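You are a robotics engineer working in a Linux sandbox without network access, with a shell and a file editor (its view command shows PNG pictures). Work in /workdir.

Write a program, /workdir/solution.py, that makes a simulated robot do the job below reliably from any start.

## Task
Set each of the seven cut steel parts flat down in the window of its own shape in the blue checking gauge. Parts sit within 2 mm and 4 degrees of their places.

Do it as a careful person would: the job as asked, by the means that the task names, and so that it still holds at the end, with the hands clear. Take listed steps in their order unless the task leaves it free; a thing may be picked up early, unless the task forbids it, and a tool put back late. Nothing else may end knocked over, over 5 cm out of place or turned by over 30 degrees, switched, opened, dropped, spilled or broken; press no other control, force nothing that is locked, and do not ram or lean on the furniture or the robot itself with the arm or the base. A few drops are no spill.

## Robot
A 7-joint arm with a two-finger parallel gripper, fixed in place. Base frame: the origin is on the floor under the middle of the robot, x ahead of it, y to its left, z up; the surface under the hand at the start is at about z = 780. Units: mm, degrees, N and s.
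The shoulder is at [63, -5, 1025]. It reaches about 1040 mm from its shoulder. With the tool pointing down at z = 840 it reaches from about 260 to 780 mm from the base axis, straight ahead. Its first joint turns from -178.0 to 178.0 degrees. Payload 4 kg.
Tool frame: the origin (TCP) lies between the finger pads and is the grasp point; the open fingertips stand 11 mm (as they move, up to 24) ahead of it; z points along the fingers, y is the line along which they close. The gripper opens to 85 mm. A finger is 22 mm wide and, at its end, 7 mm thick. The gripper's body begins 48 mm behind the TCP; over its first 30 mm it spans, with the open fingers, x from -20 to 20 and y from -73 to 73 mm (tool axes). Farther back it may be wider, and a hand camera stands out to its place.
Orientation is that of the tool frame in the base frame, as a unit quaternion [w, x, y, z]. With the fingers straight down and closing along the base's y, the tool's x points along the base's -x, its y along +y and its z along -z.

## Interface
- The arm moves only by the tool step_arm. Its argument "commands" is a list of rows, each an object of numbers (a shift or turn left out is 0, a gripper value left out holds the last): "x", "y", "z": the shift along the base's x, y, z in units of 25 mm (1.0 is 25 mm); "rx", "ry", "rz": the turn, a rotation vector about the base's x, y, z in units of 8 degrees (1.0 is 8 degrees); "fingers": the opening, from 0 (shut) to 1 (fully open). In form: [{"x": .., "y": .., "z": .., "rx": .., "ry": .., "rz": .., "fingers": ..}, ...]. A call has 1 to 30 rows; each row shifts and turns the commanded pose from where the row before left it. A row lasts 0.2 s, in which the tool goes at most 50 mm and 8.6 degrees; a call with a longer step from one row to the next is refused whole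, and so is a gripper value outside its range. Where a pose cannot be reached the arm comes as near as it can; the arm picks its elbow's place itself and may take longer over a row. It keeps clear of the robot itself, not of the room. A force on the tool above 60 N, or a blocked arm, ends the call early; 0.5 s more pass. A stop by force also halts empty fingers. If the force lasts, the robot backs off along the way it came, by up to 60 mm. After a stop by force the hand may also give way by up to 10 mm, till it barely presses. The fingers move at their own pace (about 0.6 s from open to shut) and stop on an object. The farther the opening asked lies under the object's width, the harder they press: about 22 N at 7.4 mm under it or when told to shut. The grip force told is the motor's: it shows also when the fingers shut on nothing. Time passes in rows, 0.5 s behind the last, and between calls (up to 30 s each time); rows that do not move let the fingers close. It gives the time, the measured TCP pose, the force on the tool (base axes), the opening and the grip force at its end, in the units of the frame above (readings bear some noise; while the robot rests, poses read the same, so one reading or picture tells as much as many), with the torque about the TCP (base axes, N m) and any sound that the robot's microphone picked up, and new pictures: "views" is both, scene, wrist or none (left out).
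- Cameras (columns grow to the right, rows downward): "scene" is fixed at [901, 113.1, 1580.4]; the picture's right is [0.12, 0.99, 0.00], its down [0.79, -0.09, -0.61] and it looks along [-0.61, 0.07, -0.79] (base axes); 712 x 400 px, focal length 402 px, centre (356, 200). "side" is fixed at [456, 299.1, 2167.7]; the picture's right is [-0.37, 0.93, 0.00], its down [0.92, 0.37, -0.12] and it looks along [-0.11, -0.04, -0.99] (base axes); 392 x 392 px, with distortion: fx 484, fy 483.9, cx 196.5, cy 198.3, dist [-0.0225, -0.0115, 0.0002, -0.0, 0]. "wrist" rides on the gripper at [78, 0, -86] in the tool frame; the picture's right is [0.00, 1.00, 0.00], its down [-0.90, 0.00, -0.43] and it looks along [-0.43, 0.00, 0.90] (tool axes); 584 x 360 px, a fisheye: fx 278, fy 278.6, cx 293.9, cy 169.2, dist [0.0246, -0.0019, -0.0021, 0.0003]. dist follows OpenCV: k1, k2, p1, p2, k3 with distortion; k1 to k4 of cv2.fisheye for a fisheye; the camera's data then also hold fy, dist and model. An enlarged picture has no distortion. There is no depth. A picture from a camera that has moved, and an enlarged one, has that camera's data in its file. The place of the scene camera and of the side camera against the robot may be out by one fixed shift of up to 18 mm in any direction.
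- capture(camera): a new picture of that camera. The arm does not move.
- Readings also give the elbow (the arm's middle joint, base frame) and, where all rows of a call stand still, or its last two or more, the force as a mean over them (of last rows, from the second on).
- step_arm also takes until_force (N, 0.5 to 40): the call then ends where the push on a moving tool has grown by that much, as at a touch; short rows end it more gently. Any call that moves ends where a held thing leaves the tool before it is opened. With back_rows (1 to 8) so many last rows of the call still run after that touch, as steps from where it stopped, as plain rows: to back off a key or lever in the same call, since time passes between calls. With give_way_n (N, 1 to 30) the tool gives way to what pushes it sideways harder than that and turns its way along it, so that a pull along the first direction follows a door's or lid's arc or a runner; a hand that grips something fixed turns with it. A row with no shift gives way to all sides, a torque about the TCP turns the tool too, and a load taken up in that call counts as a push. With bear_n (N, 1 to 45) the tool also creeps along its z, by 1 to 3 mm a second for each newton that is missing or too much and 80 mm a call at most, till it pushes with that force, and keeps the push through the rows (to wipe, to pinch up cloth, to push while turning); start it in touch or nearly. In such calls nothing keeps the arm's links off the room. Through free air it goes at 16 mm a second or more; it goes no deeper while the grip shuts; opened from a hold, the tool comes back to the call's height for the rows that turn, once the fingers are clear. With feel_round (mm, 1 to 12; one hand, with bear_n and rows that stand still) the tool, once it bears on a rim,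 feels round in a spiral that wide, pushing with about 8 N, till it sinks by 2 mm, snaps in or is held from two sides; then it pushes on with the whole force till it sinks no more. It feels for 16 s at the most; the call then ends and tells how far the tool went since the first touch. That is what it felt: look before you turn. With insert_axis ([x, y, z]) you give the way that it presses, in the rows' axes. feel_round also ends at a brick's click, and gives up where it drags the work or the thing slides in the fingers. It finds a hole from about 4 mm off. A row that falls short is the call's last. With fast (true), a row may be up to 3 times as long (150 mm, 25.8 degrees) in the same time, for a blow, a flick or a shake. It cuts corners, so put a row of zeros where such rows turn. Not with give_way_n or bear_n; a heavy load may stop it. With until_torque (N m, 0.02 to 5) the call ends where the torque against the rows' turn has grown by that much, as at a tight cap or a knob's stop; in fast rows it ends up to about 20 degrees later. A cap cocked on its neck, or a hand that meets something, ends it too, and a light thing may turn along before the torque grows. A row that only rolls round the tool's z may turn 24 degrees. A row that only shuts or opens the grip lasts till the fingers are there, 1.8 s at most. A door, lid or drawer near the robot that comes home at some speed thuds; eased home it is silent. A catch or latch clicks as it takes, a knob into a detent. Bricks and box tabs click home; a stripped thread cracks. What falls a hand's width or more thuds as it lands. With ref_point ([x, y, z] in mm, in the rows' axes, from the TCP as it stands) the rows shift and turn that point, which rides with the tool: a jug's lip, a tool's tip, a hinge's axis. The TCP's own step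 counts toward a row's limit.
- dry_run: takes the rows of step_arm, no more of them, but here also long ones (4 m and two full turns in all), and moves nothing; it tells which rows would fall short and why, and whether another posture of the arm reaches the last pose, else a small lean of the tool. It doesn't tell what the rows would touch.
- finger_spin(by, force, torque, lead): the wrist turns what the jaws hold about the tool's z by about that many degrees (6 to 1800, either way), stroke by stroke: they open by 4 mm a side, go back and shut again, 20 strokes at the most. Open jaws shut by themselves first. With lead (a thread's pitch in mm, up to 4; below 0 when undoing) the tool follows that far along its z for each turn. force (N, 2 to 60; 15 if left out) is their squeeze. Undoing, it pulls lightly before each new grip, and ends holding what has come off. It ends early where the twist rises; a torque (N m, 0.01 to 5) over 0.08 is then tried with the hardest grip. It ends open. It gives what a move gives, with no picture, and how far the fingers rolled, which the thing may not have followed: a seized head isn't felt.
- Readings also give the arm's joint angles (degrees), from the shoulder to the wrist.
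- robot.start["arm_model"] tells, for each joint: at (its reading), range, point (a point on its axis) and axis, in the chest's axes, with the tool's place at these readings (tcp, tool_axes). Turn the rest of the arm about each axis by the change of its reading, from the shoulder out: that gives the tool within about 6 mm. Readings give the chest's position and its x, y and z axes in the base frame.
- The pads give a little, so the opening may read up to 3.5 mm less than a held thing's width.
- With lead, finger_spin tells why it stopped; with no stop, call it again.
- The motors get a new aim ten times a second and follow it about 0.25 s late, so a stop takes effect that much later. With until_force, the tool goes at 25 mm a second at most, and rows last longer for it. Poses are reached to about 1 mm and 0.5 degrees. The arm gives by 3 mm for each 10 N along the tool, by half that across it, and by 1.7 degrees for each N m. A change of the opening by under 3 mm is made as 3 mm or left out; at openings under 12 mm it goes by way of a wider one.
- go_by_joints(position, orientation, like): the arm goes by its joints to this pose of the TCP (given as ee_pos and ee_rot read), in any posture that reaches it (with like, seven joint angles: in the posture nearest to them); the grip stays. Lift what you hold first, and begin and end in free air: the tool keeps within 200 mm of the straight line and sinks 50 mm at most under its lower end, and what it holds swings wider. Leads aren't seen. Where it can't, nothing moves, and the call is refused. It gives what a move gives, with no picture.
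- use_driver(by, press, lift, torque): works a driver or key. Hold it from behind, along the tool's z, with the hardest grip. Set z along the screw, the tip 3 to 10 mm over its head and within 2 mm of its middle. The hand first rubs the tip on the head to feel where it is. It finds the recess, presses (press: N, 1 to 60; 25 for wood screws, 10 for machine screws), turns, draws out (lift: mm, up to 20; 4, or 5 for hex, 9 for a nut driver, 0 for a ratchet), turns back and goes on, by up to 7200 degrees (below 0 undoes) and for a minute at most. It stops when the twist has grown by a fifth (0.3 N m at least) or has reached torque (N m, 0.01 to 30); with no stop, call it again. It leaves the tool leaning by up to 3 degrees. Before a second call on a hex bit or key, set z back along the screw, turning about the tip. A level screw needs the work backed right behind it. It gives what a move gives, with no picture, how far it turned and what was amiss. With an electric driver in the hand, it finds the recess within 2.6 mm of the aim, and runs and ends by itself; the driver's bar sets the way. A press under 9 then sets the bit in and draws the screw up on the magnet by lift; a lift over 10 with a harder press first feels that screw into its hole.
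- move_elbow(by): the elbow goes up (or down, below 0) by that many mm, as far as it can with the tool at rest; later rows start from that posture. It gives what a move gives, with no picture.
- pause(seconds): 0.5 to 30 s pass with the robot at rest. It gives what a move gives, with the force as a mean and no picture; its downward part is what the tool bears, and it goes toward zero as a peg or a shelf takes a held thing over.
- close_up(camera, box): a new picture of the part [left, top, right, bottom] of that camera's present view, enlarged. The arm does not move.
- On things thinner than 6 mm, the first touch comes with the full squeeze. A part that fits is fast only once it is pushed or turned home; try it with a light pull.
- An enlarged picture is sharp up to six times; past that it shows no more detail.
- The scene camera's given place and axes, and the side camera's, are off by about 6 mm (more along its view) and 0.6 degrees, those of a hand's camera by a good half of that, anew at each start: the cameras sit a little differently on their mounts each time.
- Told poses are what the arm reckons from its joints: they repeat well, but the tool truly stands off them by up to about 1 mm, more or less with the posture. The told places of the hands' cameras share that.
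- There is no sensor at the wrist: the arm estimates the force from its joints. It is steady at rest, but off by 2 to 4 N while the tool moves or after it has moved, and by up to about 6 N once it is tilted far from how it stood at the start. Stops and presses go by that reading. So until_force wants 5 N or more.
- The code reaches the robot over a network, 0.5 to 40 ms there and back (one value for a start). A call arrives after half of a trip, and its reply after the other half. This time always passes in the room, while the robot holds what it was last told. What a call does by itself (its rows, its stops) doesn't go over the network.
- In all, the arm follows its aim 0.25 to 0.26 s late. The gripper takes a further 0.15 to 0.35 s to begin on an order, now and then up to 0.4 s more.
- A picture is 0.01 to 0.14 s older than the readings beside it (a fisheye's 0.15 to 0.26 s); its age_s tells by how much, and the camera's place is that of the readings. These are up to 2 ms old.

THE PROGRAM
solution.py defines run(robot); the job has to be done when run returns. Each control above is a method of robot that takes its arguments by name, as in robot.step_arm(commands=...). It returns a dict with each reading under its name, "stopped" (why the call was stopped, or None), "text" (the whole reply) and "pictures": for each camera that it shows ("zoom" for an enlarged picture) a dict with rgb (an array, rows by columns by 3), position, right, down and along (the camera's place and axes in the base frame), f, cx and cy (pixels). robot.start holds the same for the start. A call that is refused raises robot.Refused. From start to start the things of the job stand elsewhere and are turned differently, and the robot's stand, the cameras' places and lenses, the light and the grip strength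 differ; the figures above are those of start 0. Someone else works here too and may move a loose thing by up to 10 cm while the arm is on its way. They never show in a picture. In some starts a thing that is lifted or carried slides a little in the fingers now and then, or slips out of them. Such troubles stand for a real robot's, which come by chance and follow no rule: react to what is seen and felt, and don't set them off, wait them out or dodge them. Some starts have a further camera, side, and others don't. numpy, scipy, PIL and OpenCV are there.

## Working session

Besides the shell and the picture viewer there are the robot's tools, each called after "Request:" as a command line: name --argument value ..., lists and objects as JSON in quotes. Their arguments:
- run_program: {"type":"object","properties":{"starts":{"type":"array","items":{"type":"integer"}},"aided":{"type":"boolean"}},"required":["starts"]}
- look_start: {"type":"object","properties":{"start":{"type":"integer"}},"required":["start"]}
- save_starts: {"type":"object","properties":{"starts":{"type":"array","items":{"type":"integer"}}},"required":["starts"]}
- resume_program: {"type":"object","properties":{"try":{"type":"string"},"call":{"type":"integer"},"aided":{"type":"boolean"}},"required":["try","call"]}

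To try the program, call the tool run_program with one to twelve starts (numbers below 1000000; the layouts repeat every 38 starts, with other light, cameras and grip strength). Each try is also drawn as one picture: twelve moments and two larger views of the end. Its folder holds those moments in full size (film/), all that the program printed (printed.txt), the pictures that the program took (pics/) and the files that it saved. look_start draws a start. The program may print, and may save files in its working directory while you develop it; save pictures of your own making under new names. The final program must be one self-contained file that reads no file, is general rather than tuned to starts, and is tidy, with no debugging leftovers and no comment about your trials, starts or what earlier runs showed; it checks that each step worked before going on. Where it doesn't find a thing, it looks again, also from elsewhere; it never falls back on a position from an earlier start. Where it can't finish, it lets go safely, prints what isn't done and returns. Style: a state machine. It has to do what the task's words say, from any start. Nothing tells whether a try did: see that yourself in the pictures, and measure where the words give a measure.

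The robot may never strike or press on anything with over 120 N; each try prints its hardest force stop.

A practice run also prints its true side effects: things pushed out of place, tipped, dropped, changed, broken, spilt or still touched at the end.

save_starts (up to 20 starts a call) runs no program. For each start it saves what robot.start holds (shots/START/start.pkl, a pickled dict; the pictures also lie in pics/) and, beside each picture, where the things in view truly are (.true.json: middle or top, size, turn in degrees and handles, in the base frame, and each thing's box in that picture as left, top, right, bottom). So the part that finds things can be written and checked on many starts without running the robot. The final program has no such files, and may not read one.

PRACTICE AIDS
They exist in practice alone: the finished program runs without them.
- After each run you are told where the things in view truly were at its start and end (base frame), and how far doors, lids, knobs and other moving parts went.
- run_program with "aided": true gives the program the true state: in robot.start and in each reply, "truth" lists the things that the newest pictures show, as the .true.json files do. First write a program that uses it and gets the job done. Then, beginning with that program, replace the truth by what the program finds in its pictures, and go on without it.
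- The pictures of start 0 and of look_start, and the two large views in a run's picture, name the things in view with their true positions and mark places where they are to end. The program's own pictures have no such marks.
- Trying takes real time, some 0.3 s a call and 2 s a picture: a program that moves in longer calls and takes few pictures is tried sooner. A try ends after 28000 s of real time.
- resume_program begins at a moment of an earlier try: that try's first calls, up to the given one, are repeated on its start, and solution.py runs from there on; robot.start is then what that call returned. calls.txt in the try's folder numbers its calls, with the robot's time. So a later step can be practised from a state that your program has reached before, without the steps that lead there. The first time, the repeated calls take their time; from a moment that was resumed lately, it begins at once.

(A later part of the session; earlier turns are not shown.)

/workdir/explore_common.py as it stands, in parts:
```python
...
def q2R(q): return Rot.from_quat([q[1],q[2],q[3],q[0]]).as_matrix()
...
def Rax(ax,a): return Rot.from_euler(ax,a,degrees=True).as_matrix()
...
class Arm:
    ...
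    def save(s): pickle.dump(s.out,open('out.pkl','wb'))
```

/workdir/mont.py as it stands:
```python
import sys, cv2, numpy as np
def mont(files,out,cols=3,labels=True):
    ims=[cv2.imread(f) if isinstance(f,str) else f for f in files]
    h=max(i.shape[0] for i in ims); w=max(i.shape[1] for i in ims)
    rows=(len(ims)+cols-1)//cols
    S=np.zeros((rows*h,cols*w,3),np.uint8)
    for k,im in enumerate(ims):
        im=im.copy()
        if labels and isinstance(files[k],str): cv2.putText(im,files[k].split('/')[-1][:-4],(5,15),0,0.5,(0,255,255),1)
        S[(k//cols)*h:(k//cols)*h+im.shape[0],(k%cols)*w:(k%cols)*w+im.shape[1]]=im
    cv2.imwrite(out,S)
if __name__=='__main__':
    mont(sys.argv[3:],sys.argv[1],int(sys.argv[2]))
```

View /workdir/v/a.png

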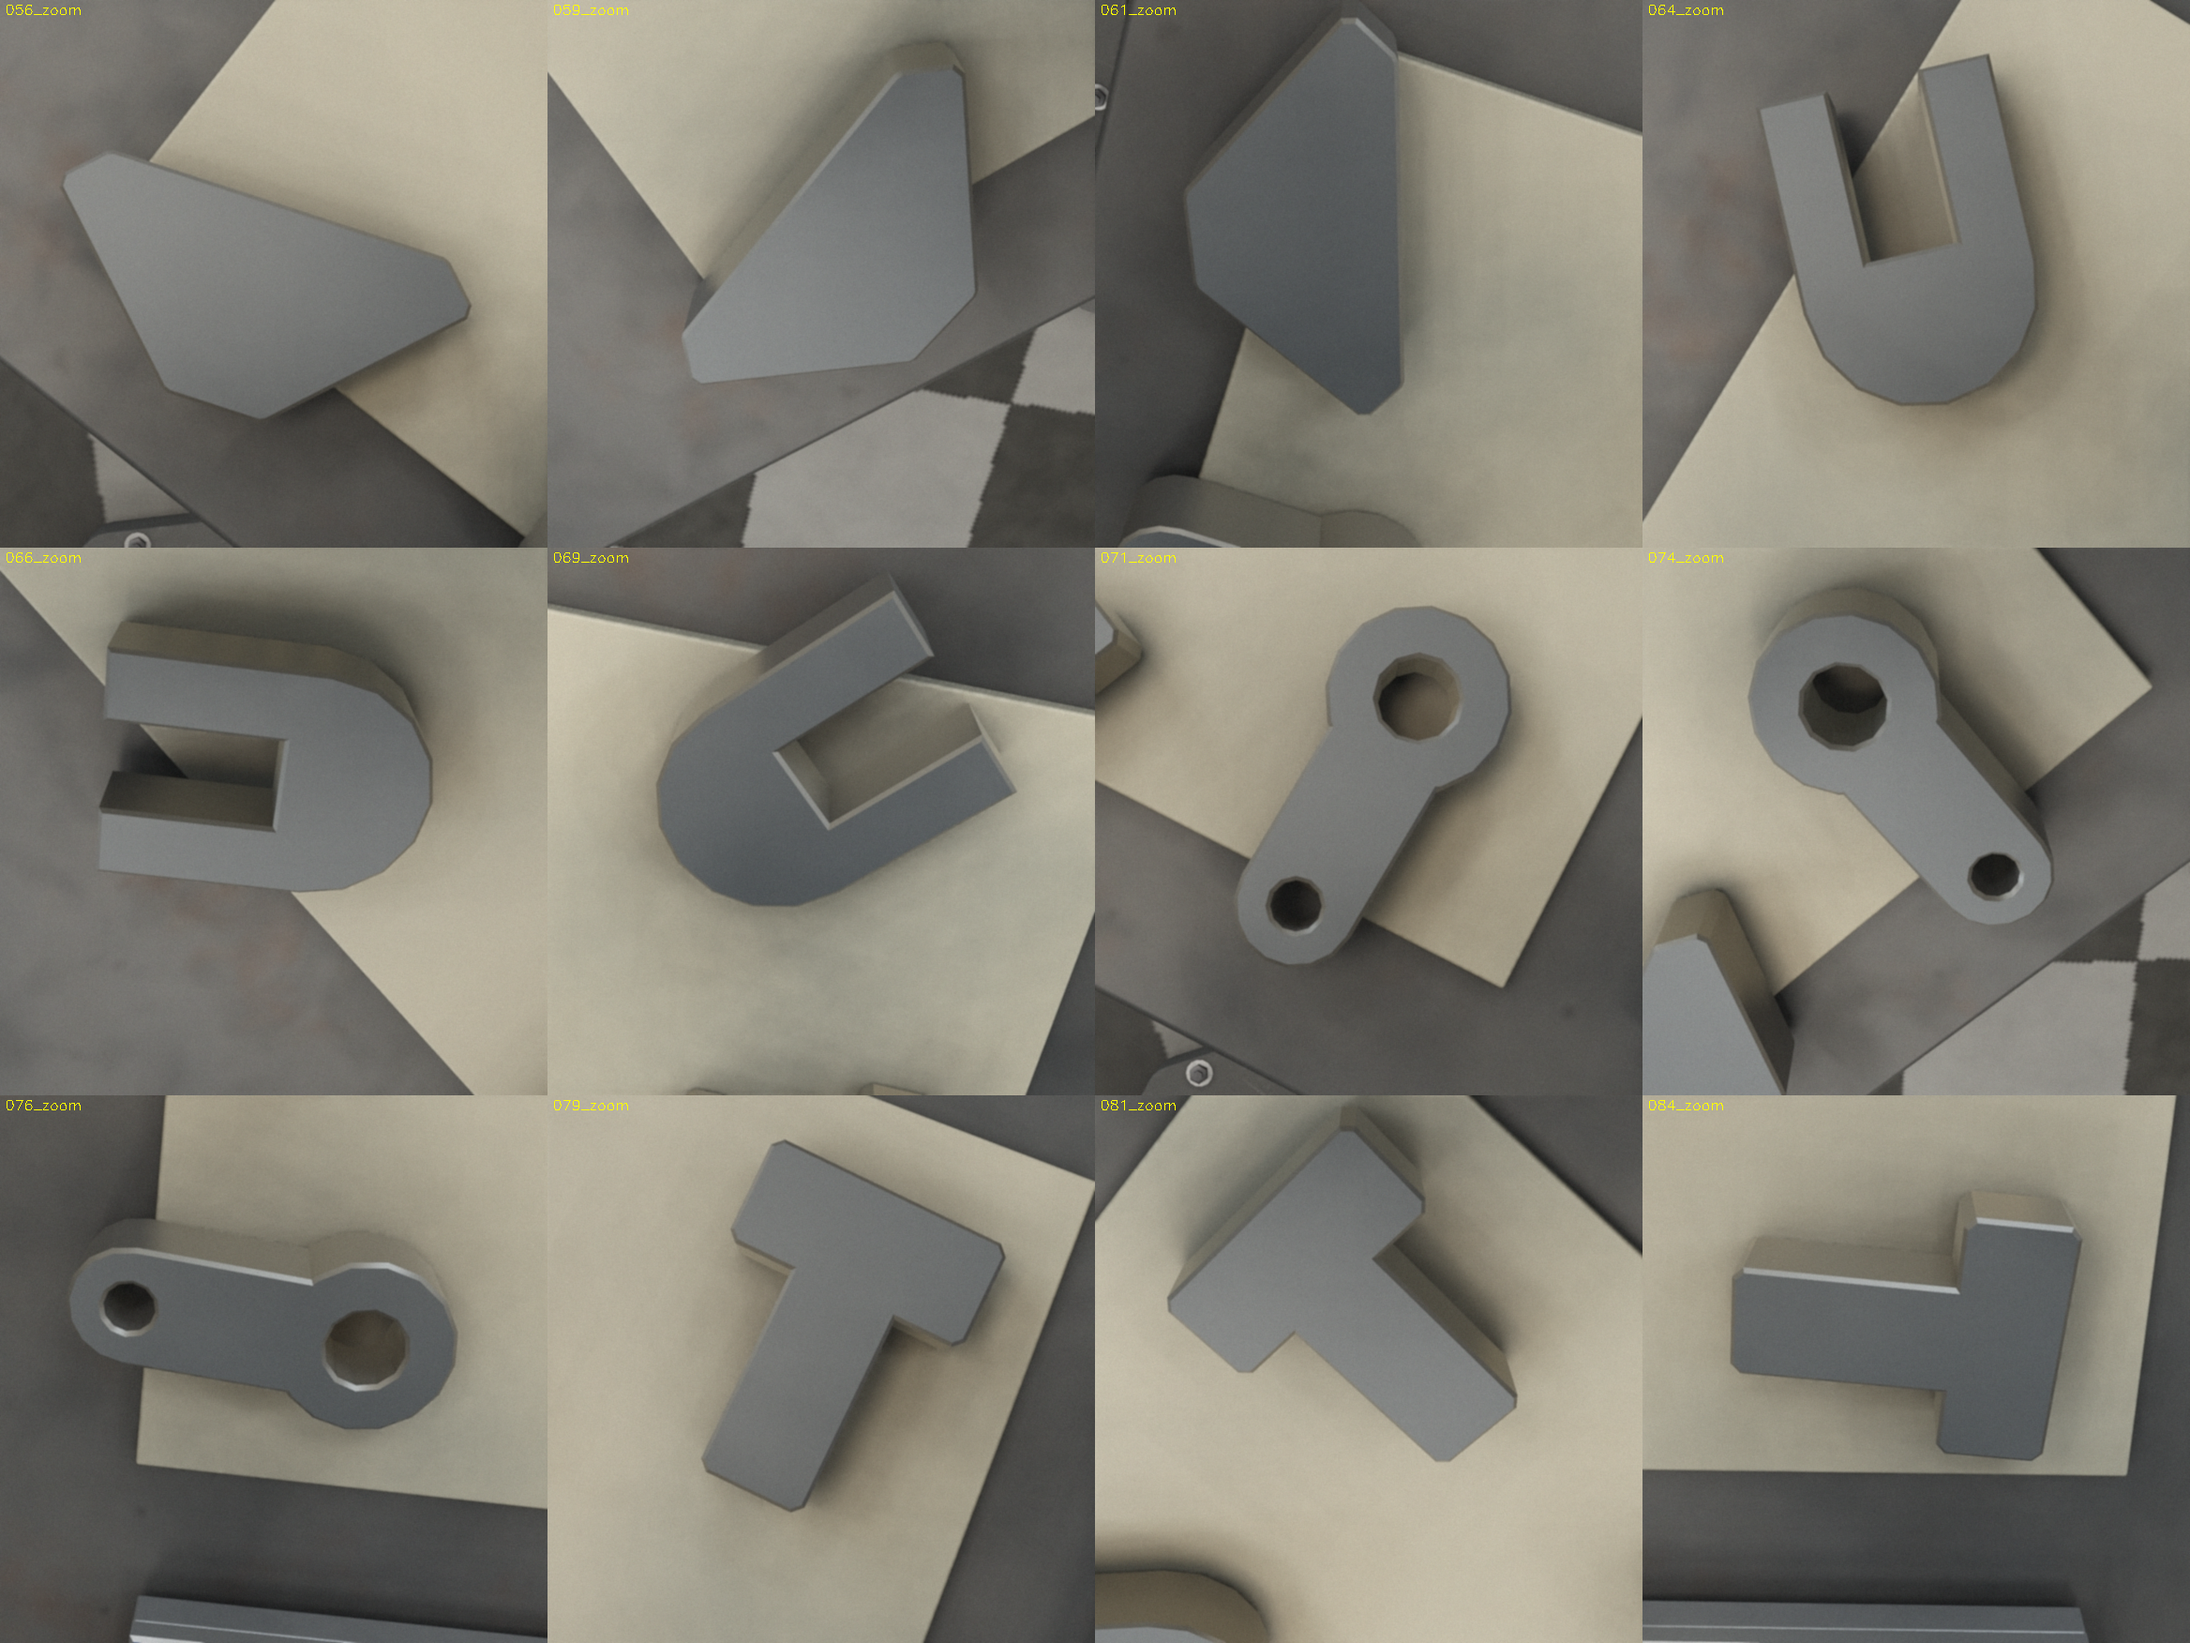

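View /workdir/v/b.png

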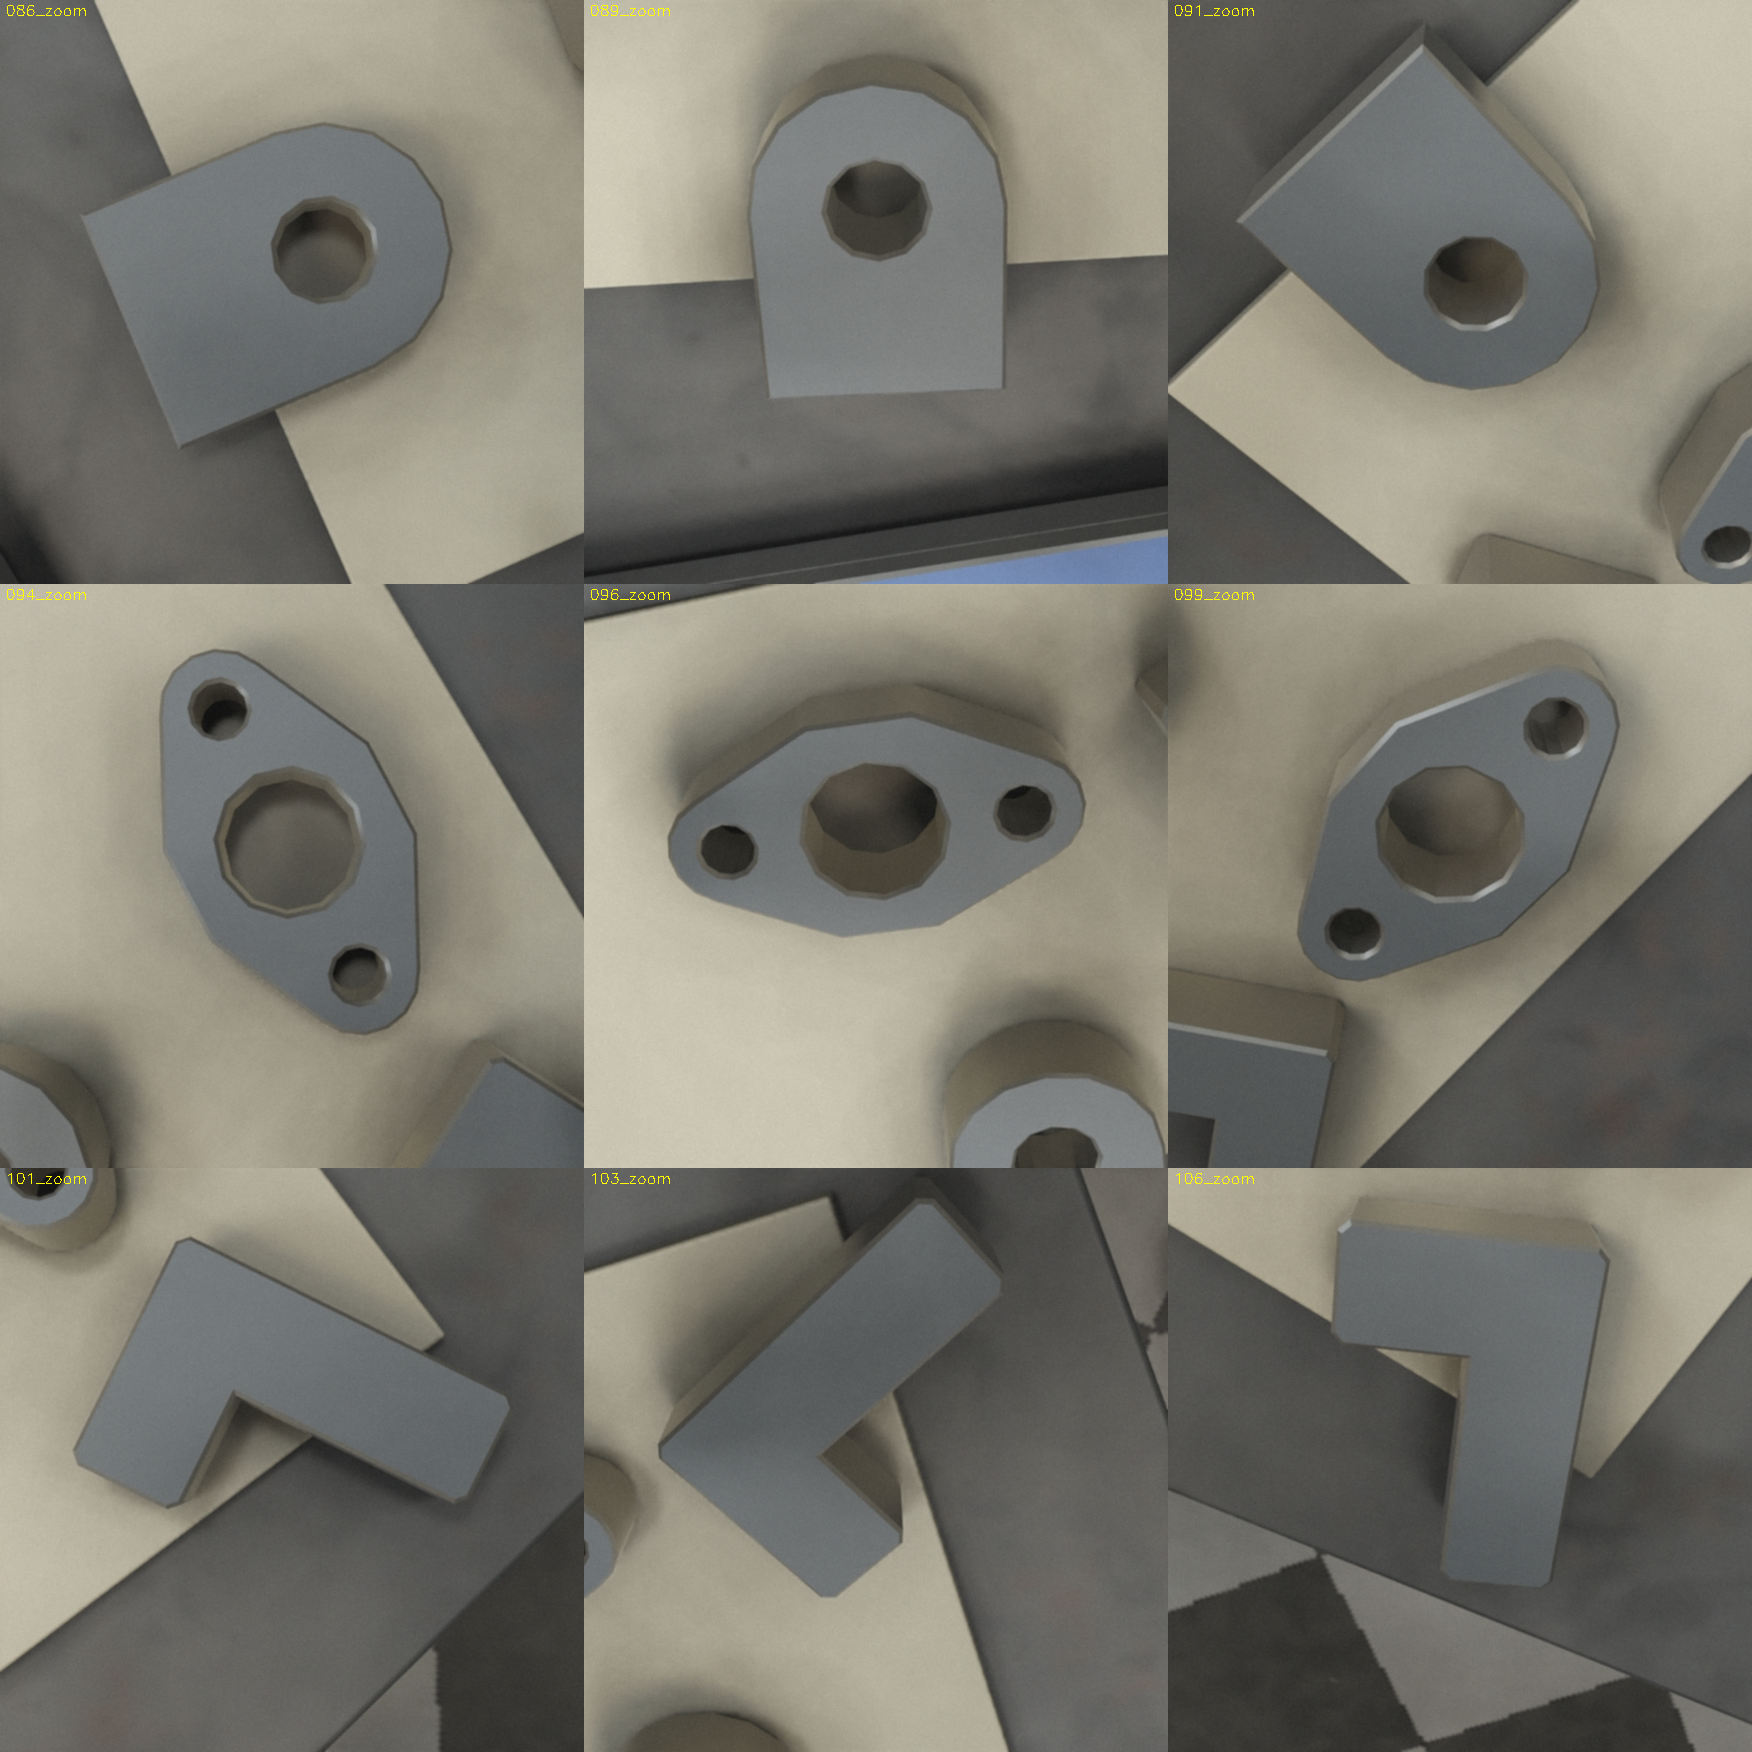

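```bash
cd /workdir; python3 -c "import skimage" ; python3 -c "import matplotlib"; python3 -c "import torch"; cat > m1.py <<'E'
from explore_common import *
D=pickle.load(open('runs/005_start0/out.pkl','rb'))
print(D[0]['keys'])
for d in D[:3]+D[15:24]:
    p=d['pic']; R=q2R(d['ee_rot']); Rc=np.array([p['right'],p['down'],p['along']]).T
    print(d['tag'],(R.T@(p['position']-np.array(d['ee_pos']))).round(2),Rot.from_matrix(R.T@Rc).as_euler('xyz',degrees=True).round(2),p['f'],p['cx'],p['cy'],np.round(d['box'],1))
def back(p,uv,z):
    Rc=np.array([p['right'],p['down'],p['along']]).T
    d=np.c_[(uv[:,0]-p['cx'])/p['f'],(uv[:,1]-p['cy'])/p['f'],np.ones(len(uv))]@Rc.T
    return p['position']+d*((z-p['position'][2])/d[:,2])[:,None]
Rg=Rax('z',-45)
for d in D:
    if d['tag']!='gauge': continue
    p=d['pic']; im=p['rgb'].astype(float); b=((im[...,2]-im[...,0])>35).astype(np.uint8)
    cs,h=cv2.findContours(b,cv2.RETR_CCOMP,cv2.CHAIN_APPROX_NONE)
    c=max(cs,key=cv2.contourArea)[:,0].astype(float)
    X=(back(p,c,798)-[406,294,0])@Rg
    print(cv2.minAreaRect(X[:,:2].astype(np.float32)))
E
python3 m1.py;  P=runs/005_start0/pics; python3 mont.py v/a.png 4 $(ls $P/*zoom.png | sed -n '1p;3p;7p;9p;11p;15p;17p;19p')
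```

```text
['stopped', 'text', '1.85 times; it has an f, cx and cy of its own', 'truth', 'pictures']
gauge [ 77.91   1.04 -86.36] [-2.544e+01 -2.000e-02  9.008e+01] 515.1 291.6 367.8 [164   9 424 269]
win_tee [ 77.8    1.02 -85.98] [-2.558e+01 -6.000e-02  8.999e+01] 1039.5 291.3 292.5 [219.4  94.4 368.6 243.6]
win_tee [ 77.64   1.31 -86.52] [-25.53  -0.09  90.  ] 1039.5 291.3 292.5 [219.4  94.4 368.6 243.6]
gauge [ 77.85   1.08 -86.32] [-25.47  -0.1   90.02] 526.2 291.6 292.4 [161.8  36.8 426.2 301.2]
gauge [ 77.5    0.97 -86.06] [-25.57  -0.1   89.94] 526.2 291.6 292.4 [161.8  36.8 426.2 301.2]
gauge [ 78.9    0.09 -85.98] [-2.551e+01 -8.000e-02  8.999e+01] 526.2 291.6 292.4 [161.8  36.8 426.2 301.2]
gauge [ 78.85   0.37 -86.26] [-2.559e+01 -1.000e-02  9.002e+01] 526.2 291.6 292.4 [161.8  36.8 426.2 301.2]
gauge [ 76.96  -0.09 -86.63] [-2.536e+01 -2.000e-02  9.000e+01] 526.2 291.6 292.4 [161.8  36.8 426.2 301.2]
gauge [ 76.85   0.19 -86.28] [-2.549e+01 -2.000e-02  9.004e+01] 526.2 291.6 292.4 [161.8  36.8 426.2 301.2]
part_gusset [ 77.32   0.48 -86.38] [-2.542e+01 -5.000e-02  9.002e+01] 1029.5 291.3 292.7 [218.7  93.7 369.3 244.3]
part_gusset [ 78.41   1.09 -86.13] [-2.555e+01  3.000e-02  9.001e+01] 1029.5 291.3 292.7 [218.7  93.7 369.3 244.3]
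part_gusset [ 76.99  -0.47 -86.07] [-2.553e+01  4.000e-02  9.010e+01] 1029.5 291.3 292.7 [218.7  93.7 369.3 244.3]
((0.38494873046875, 7.220329284667969), (296.9660949707031, 197.3464813232422), 0.01717749424278736)
((0.1194610595703125, 7.121238708496094), (296.09954833984375, 196.96688842773438), 0.027344999834895134)
((0.601043701171875, 6.724418640136719), (293.9066467285156, 194.8832244873047), 0.09241577237844467)
((8.842483520507812, 0.214447021484375), (296.26416015625, 196.82150268554688), 0.1706807017326355)
((8.838821411132812, 0.5271835327148438), (293.0493469238281, 195.65965270996094), 0.07951663434505463)
((-6.5590667724609375, -1.4635772705078125), (196.8633575439453, 296.054931640625), 89.94188690185547)
((-6.04339599609375, -1.1943740844726562), (293.0094909667969, 195.7701416015625), 0.03460878133773804)Traceback (most recent call last):
  File "<string>", line 1, in <module>
    import skimage
ModuleNotFoundError: No module named 'skimage'
Traceback (most recent call last):
  File "<string>", line 1, in <module>
    import matplotlib
ModuleNotFoundError: No module named 'matplotlib'
Traceback (most recent call last):
  File "<string>", line 1, in <module>
    import torch
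ModuleNotFoundError: No module named 'torch'
```

View /workdir/v/a.png

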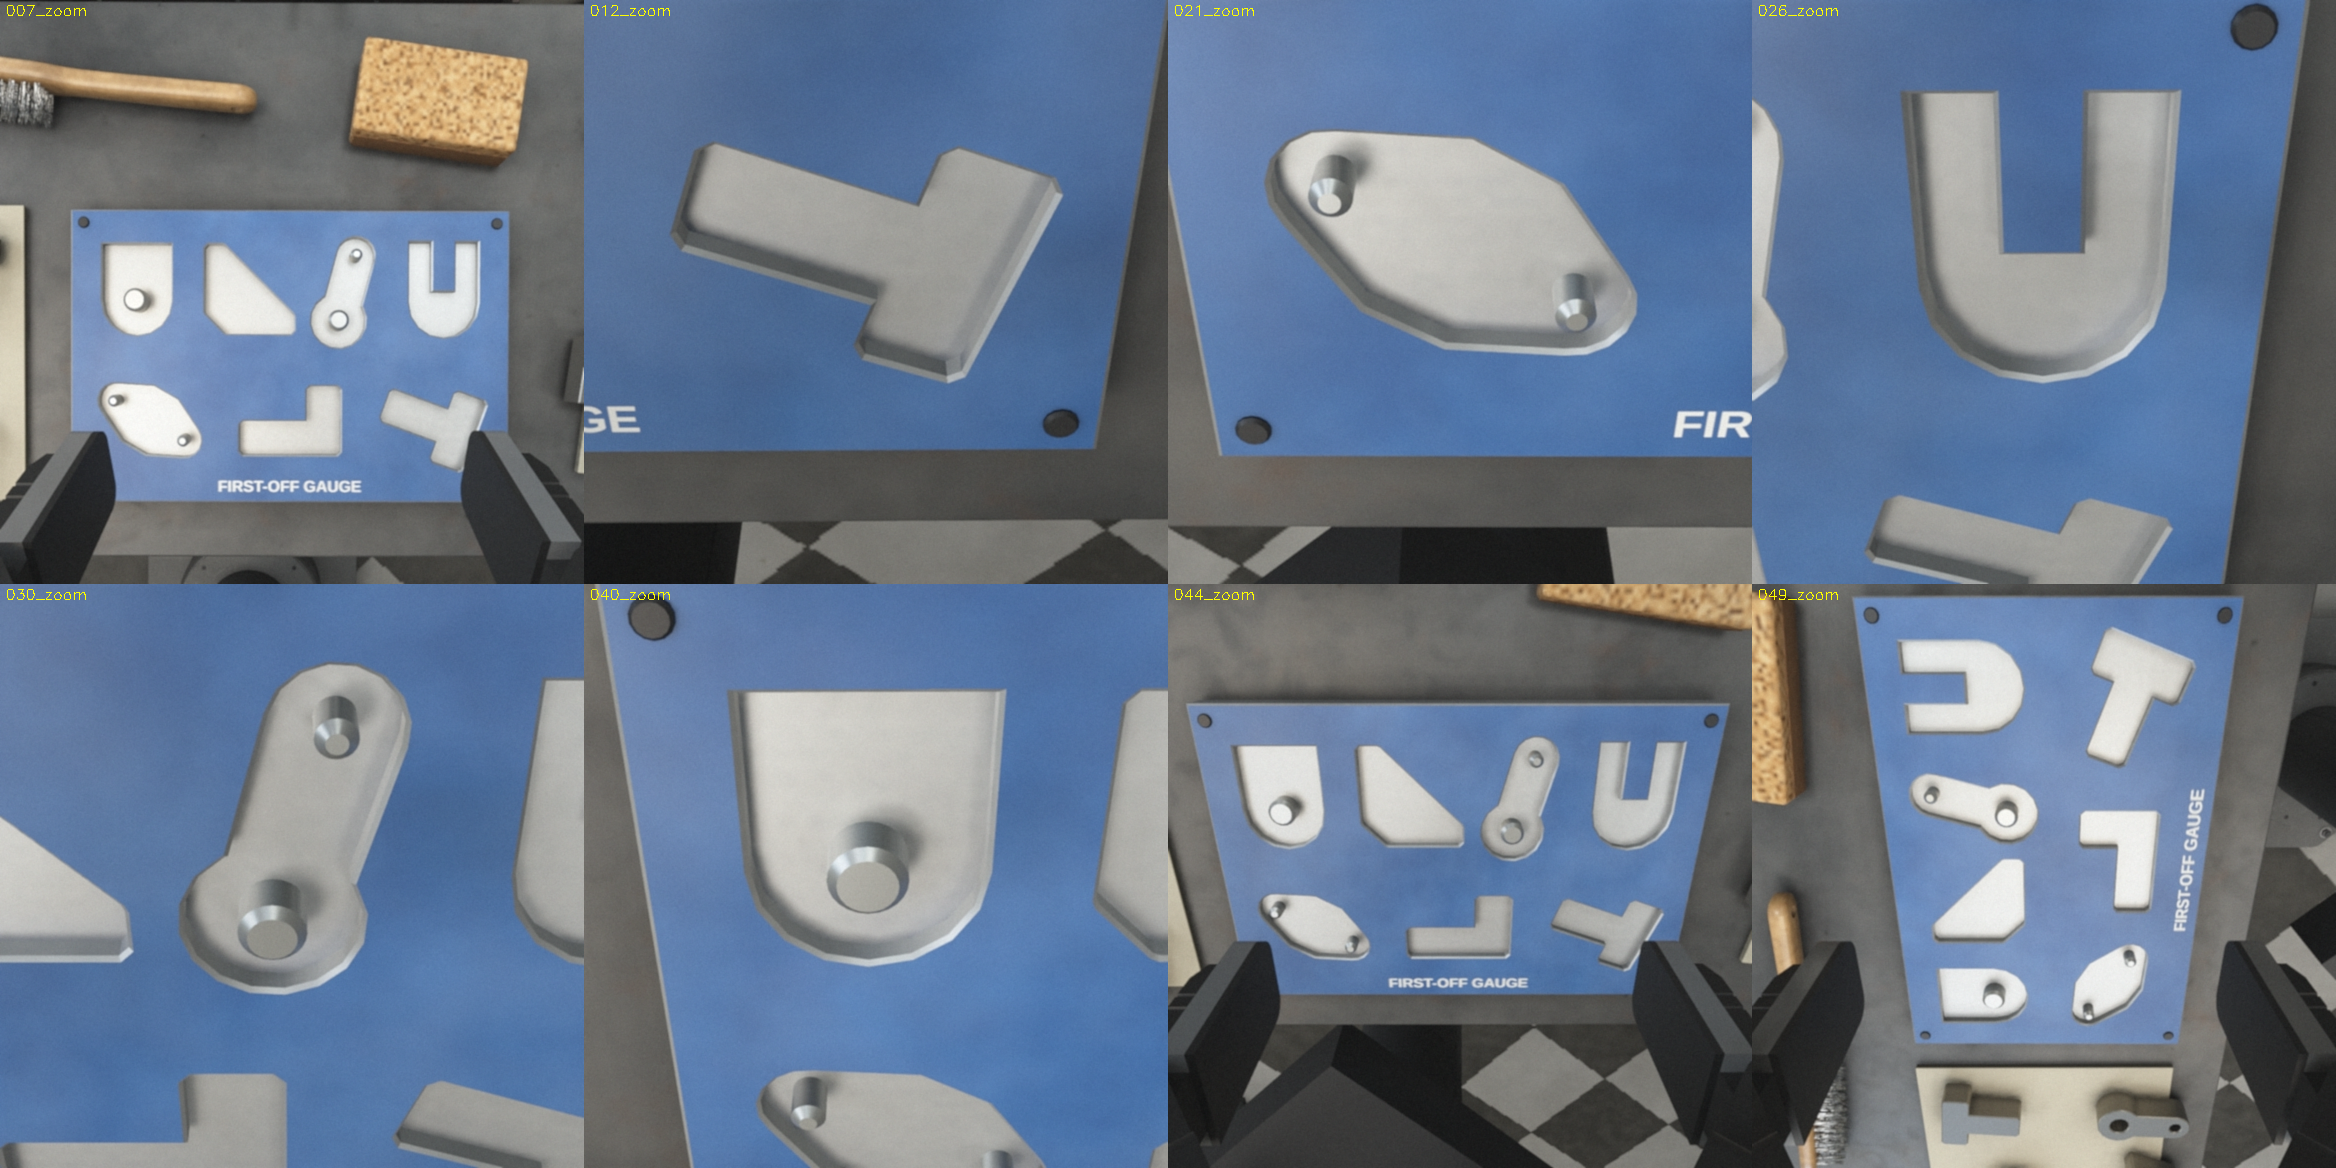

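```bash
cd /workdir; cat > m2.py <<'E'
from explore_common import *
from scipy.optimize import least_squares
D=pickle.load(open('runs/005_start0/out.pkl','rb'))
class V:
    def __init__(s,d):
        p=d['pic']; s.d=d; s.f=p['f']; s.c=np.array([p['cx'],p['cy']])-0.5; s.img=p['rgb'].astype(np.float32)
        U,_,Vt=np.linalg.svd(np.array([p['right'],p['down'],p['along']]).T); s.R=U@Vt; s.p=np.array(p['position'],float)
        im=s.img; s.blue=(im[...,2]-im[...,0])
    def proj(s,Xc): return Xc[...,:2]/Xc[...,2:]*s.f+s.c
def samp(im,uv): return cv2.remap(im,uv[...,0].astype(np.float32),uv[...,1].astype(np.float32),cv2.INTER_CUBIC,borderMode=cv2.BORDER_CONSTANT,borderValue=np.nan)
def edges(poly,step=1.5,trim=0.8):
    P=[];N=[];I=[]
    for i in range(len(poly)):
        a,b=np.array(poly[i],float),np.array(poly[(i+1)%len(poly)],float); L=np.linalg.norm(b-a); t=(b-a)/L
        if L<2*trim: continue
        n=max(1,int((L-2*trim)/step)+1)
        for u in (np.linspace(trim,L-trim,n) if n>1 else [L/2]): P.append(a+t*u); N.append([t[1],-t[0]]); I.append(i)
    return np.array(P),np.array(N),np.array(I)
def to3(P): return np.concatenate([P,np.zeros(P.shape[:-1]+(1,))],-1)
def blue_edges(v,R,t,P,N,reach):
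    s=np.linspace(-reach,reach,61)
    X=to3(P[:,None]+s[None,:,None]*N[:,None])@R.T+t
    pr=samp(v.blue,v.proj(X))
    ok=np.isfinite(pr).all(1); pr=np.nan_to_num(pr)
    hi=pr[:,:6].mean(1); lo=np.sort(pr,1)[:,:8].mean(1)
    ok&=(hi>50)&(lo<0.3*hi)&(lo>-25)
    mid=(hi+lo)/2
    k=np.argmax(pr<mid[:,None],1); ok&=k>0; k=np.maximum(k,1); i=np.arange(len(k))
    f=(pr[i,k-1]-mid)/(pr[i,k-1]-pr[i,k]+1e-6)
    lum=samp(v.img,v.proj(X[:,-1:]))[:,0].mean(1)
    return s[k-1]+f*(s[1]-s[0]),ok
def fit(v,R,t,P,N,meas,reaches):
    for reach in reaches:
        s,ok=meas(v,R,t,P,N,reach)
        uv=v.proj(to3(P+s[:,None]*N)@R.T+t)[ok]
        ray=np.c_[(uv-v.c)/v.f,np.ones(len(uv))]
        def res(x):
            R2=R@Rot.from_rotvec(x[:3]).as_matrix(); t2=t+x[3:]
            o=-R2.T@t2; d=ray@R2; Q=o+d*(-o[2]/d[:,2])[:,None]
            return ((Q[:,:2]-P[ok])*N[ok]).sum(1)
        r=least_squares(res,np.zeros(6),loss='cauchy',f_scale=max(0.1,reach/10),x_scale=[.01]*3+[1]*3)
        R=R@Rot.from_rotvec(r.x[:3]).as_matrix(); t=t+r.x[3:]
    return R,t,res(r.x),ok
if __name__=='__main__':
    a,b=149.2,99.2
    P,N,_=edges([(-a,-b),(a,-b),(a,b),(-a,b)])
    Rg=Rax('z',-45); tg=np.array([406,294,798.])
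    acc=[];poses={}
    for k,d in enumerate(D):
        if d['tag']!='gauge': continue
        v=V(d); R=v.R.T@Rg; t=v.R.T@(tg-v.p)
        R,t,r,ok=fit(v,R,t,P,N,blue_edges,[14,14,5,2.5,2.5])
        poses[k]=(R,t)
        print(k,ok.sum(),np.median(abs(r)).round(3),(v.R@t+v.p).round(2),Rot.from_matrix(v.R@R).as_euler('xyz',degrees=True).round(2))
        g=np.stack(np.meshgrid(np.arange(-155,155,0.1),np.arange(-105,105,0.1)),-1)
        acc.append(samp(v.blue,v.proj(to3(g)@R.T+t)))
    m=np.nanmedian(np.array(acc),0); np.save('blue.npy',m); pickle.dump(poses,open('poses.pkl','wb'))
    cs,h=cv2.findContours((cv2.GaussianBlur(m,(0,0),2)>42).astype(np.uint8),cv2.RETR_CCOMP,cv2.CHAIN_APPROX_NONE)
    for c in cs:
        if 80000<cv2.contourArea(c)<500000:
            q=cv2.approxPolyDP(c,2.6,True)[:,0]*0.1-[155,105]
            print(len(q),q.mean(0).round(),q.round(1).tolist())
E
python3 m2.py
```

```text
0 555 0.035 [411.22 298.27 795.72] [  0.28   0.07 -44.93]
15 553 0.045 [410.96 298.38 795.52] [ 2.800e-01  1.000e-02 -4.493e+01]
16 570 0.032 [409.34 296.34 793.2 ] [  0.35   0.06 -44.93]
17 658 0.053 [411.97 288.28 795.86] [ -0.16  -0.22 -44.91]
18 658 0.031 [410.41 289.93 793.09] [-1.000e-02 -2.100e-01 -4.493e+01]
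19 658 0.04 [401.28 297.27 795.67] [ -0.12   0.54 -45.  ]
20 660 0.033 [403.01 295.64 793.05] [  0.05   0.33 -44.92]
18 [-32.  40.] [[3.1, 16.7], [3.8, 18.4], [3.8, 27.1], [3.1, 29.3], [0.7, 32.1], [-44.3, 76.7], [-47.3, 77.9], [-56.2, 77.8], [-57.8, 76.9], [-59.7, 74.5], [-59.9, 72.3], [-59.9, 31.6], [-59.5, 29.5], [-58.1, 27.5], [-45.6, 15.1], [-43.9, 14.4], [-0.7, 14.2], [0.7, 14.5]]
20 [-106.   42.] [[-115.5, 15.3], [-113.3, 14.5], [-106.3, 13.1], [-103.5, 13.2], [-95.7, 15.0], [-87.8, 20.1], [-82.3, 27.8], [-81.5, 30.0], [-80.0, 38.0], [-80.5, 76.7], [-81.1, 77.5], [-89.0, 78.0], [-113.8, 78.2], [-128.6, 77.9], [-129.7, 77.1], [-130.1, 69.6], [-130.2, 40.0], [-128.6, 29.9], [-127.0, 26.5], [-123.2, 20.9]]
28 [106.  49.] [[94.8, 14.6], [96.9, 13.8], [104.4, 12.4], [114.4, 14.2], [121.8, 19.1], [127.3, 26.6], [128.0, 28.1], [129.1, 32.9], [129.9, 39.1], [129.9, 76.7], [129.7, 78.7], [129.1, 79.5], [124.7, 79.9], [114.0, 79.9], [112.6, 79.0], [112.1, 46.6], [111.1, 45.9], [99.2, 45.9], [98.0, 46.9], [97.6, 79.1], [96.0, 79.9], [81.9, 79.9], [80.6, 79.2], [80.2, 75.1], [80.2, 38.4], [81.9, 28.6], [82.9, 26.3], [87.3, 20.0]]
26 [39. 46.] [[27.1, 5.8], [35.0, 5.1], [42.8, 7.8], [48.7, 13.2], [51.9, 20.0], [52.5, 27.3], [50.1, 34.8], [50.1, 35.9], [58.0, 65.5], [58.3, 71.2], [57.2, 74.9], [56.1, 76.9], [52.9, 80.3], [48.6, 82.4], [42.9, 82.8], [40.4, 82.1], [37.6, 80.9], [33.6, 77.1], [31.1, 71.5], [23.4, 42.9], [22.8, 41.9], [17.1, 36.6], [13.8, 29.7], [13.3, 21.8], [15.8, 14.8], [20.6, 9.3]]
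23 [  2. -44.] [[-35.4, -66.1], [-33.3, -68.3], [-31.3, -69.0], [31.7, -68.9], [33.1, -68.4], [35.4, -66.1], [35.9, -64.0], [35.9, -23.8], [35.2, -21.6], [33.3, -19.8], [31.8, -19.2], [14.6, -19.2], [12.6, -20.0], [10.9, -21.8], [10.3, -23.5], [10.2, -42.0], [9.0, -43.1], [-27.7, -42.9], [-32.0, -43.1], [-33.2, -43.6], [-35.1, -45.4], [-35.9, -47.4], [-35.9, -64.6]]
26 [-96. -44.] [[-61.4, -63.8], [-60.1, -60.5], [-59.8, -57.5], [-60.1, -54.4], [-61.9, -50.2], [-75.4, -29.9], [-76.8, -28.5], [-92.0, -19.6], [-93.7, -19.0], [-117.0, -17.4], [-121.8, -17.6], [-123.9, -18.2], [-127.2, -20.0], [-130.6, -23.7], [-132.2, -27.9], [-132.4, -30.8], [-132.0, -33.9], [-130.4, -37.3], [-117.2, -57.7], [-115.6, -59.4], [-101.6, -67.7], [-98.7, -68.9], [-76.1, -70.4], [-71.6, -70.3], [-68.4, -69.6], [-65.0, -67.9]]
29 [101. -46.] [[119.2, -78.1], [120.4, -76.5], [124.0, -67.3], [134.9, -36.4], [135.7, -33.1], [134.3, -30.0], [132.8, -28.9], [119.1, -23.9], [115.3, -23.1], [111.9, -25.0], [108.5, -33.7], [107.8, -34.3], [106.8, -34.3], [72.7, -21.9], [70.9, -21.8], [68.3, -23.0], [67.3, -24.2], [61.3, -40.6], [61.4, -42.6], [62.8, -45.1], [67.1, -47.2], [98.2, -58.4], [98.9, -59.5], [98.8, -60.4], [96.0, -68.2], [96.1, -70.0], [98.1, -73.1], [114.9, -79.4], [116.7, -79.3]]
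```

```bash
cd /workdir; cat > m3.py <<'E'
from m2 import *
poses=pickle.load(open('poses.pkl','rb'))
VS={k:V(d) for k,d in enumerate(D)}
def res(x):
    out=[]
    dR=Rot.from_rotvec(x[:3]).as_matrix(); Rg=Rax('z',x[9])
    for k,(R,t) in poses.items():
        v=VS[k]
        out+=list(v.R@(dR@t+x[3:6])+v.p-x[6:9]); out+=list(200*Rot.from_matrix(Rg.T@v.R@dR@R).as_rotvec())
    return np.array(out)
r=least_squares(res,[0,0,0,0,0,0,406,294,798,-45]); x=r.x
print(np.degrees(x[:3]),x[3:]); print(res(x).reshape(-1,6).round(2))
dR=Rot.from_rotvec(x[:3]).as_matrix()
T={t['name']:t for t in D[0]['truth']}
ims=[]
for k,d in enumerate(D):
    if d['tag'].startswith('part_') and abs(VS[k].R[2,2])>0.99:
        v=VS[k]; n=d['tag'][5:]; t=[t for t in d['truth'] if t['name']=='cut '+n][0]
        Rc=v.R@dR; pc=v.p+v.R@x[3:6]
        R=Rc.T@Rax('z',t['yaw']); tt=Rc.T@(np.array([*t['centre'][:2],805])-pc)
        g=np.stack(np.meshgrid(np.arange(-35,35,0.125),-np.arange(-45,45,0.125)),-1)
        im=np.nan_to_num(samp(v.img,v.proj(to3(g)@R.T+tt))).clip(0,255).astype(np.uint8)[...,::-1].copy()
        for a in range(-40,41,10):
            for b in range(-40,41,10):
                cv2.drawMarker(im,(int((a+35)*8),int((45-b)*8)),(0,0,255),0,5)
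        ims.append(im)
from mont import mont
mont(ims,'v/a.png',4)
pickle.dump(x,open('he0.pkl','wb'))
E
python3 m3.py
```

```text
[-0.31480161  0.00862748 -0.01780611] [ 5.85493505e-01  5.16249125e+00 -4.10070547e+00  4.06628489e+02
  2.92789118e+02  7.99782033e+02 -4.49161696e+01]
[[ 0.04 -0.    0.01 -0.11  0.19 -0.  ]
 [-0.17  0.22 -0.17 -0.13  0.03  0.02]
 [-0.04 -0.12  0.12  0.11  0.21  0.01]
 [-0.06 -0.04  0.16 -0.59  0.35  0.1 ]
 [ 0.11 -0.1  -0.   -0.02  0.37  0.02]
 [ 0.03 -0.02 -0.05 -0.4   0.78 -0.22]
 [ 0.1   0.06 -0.07  0.18  0.06  0.06]]
```

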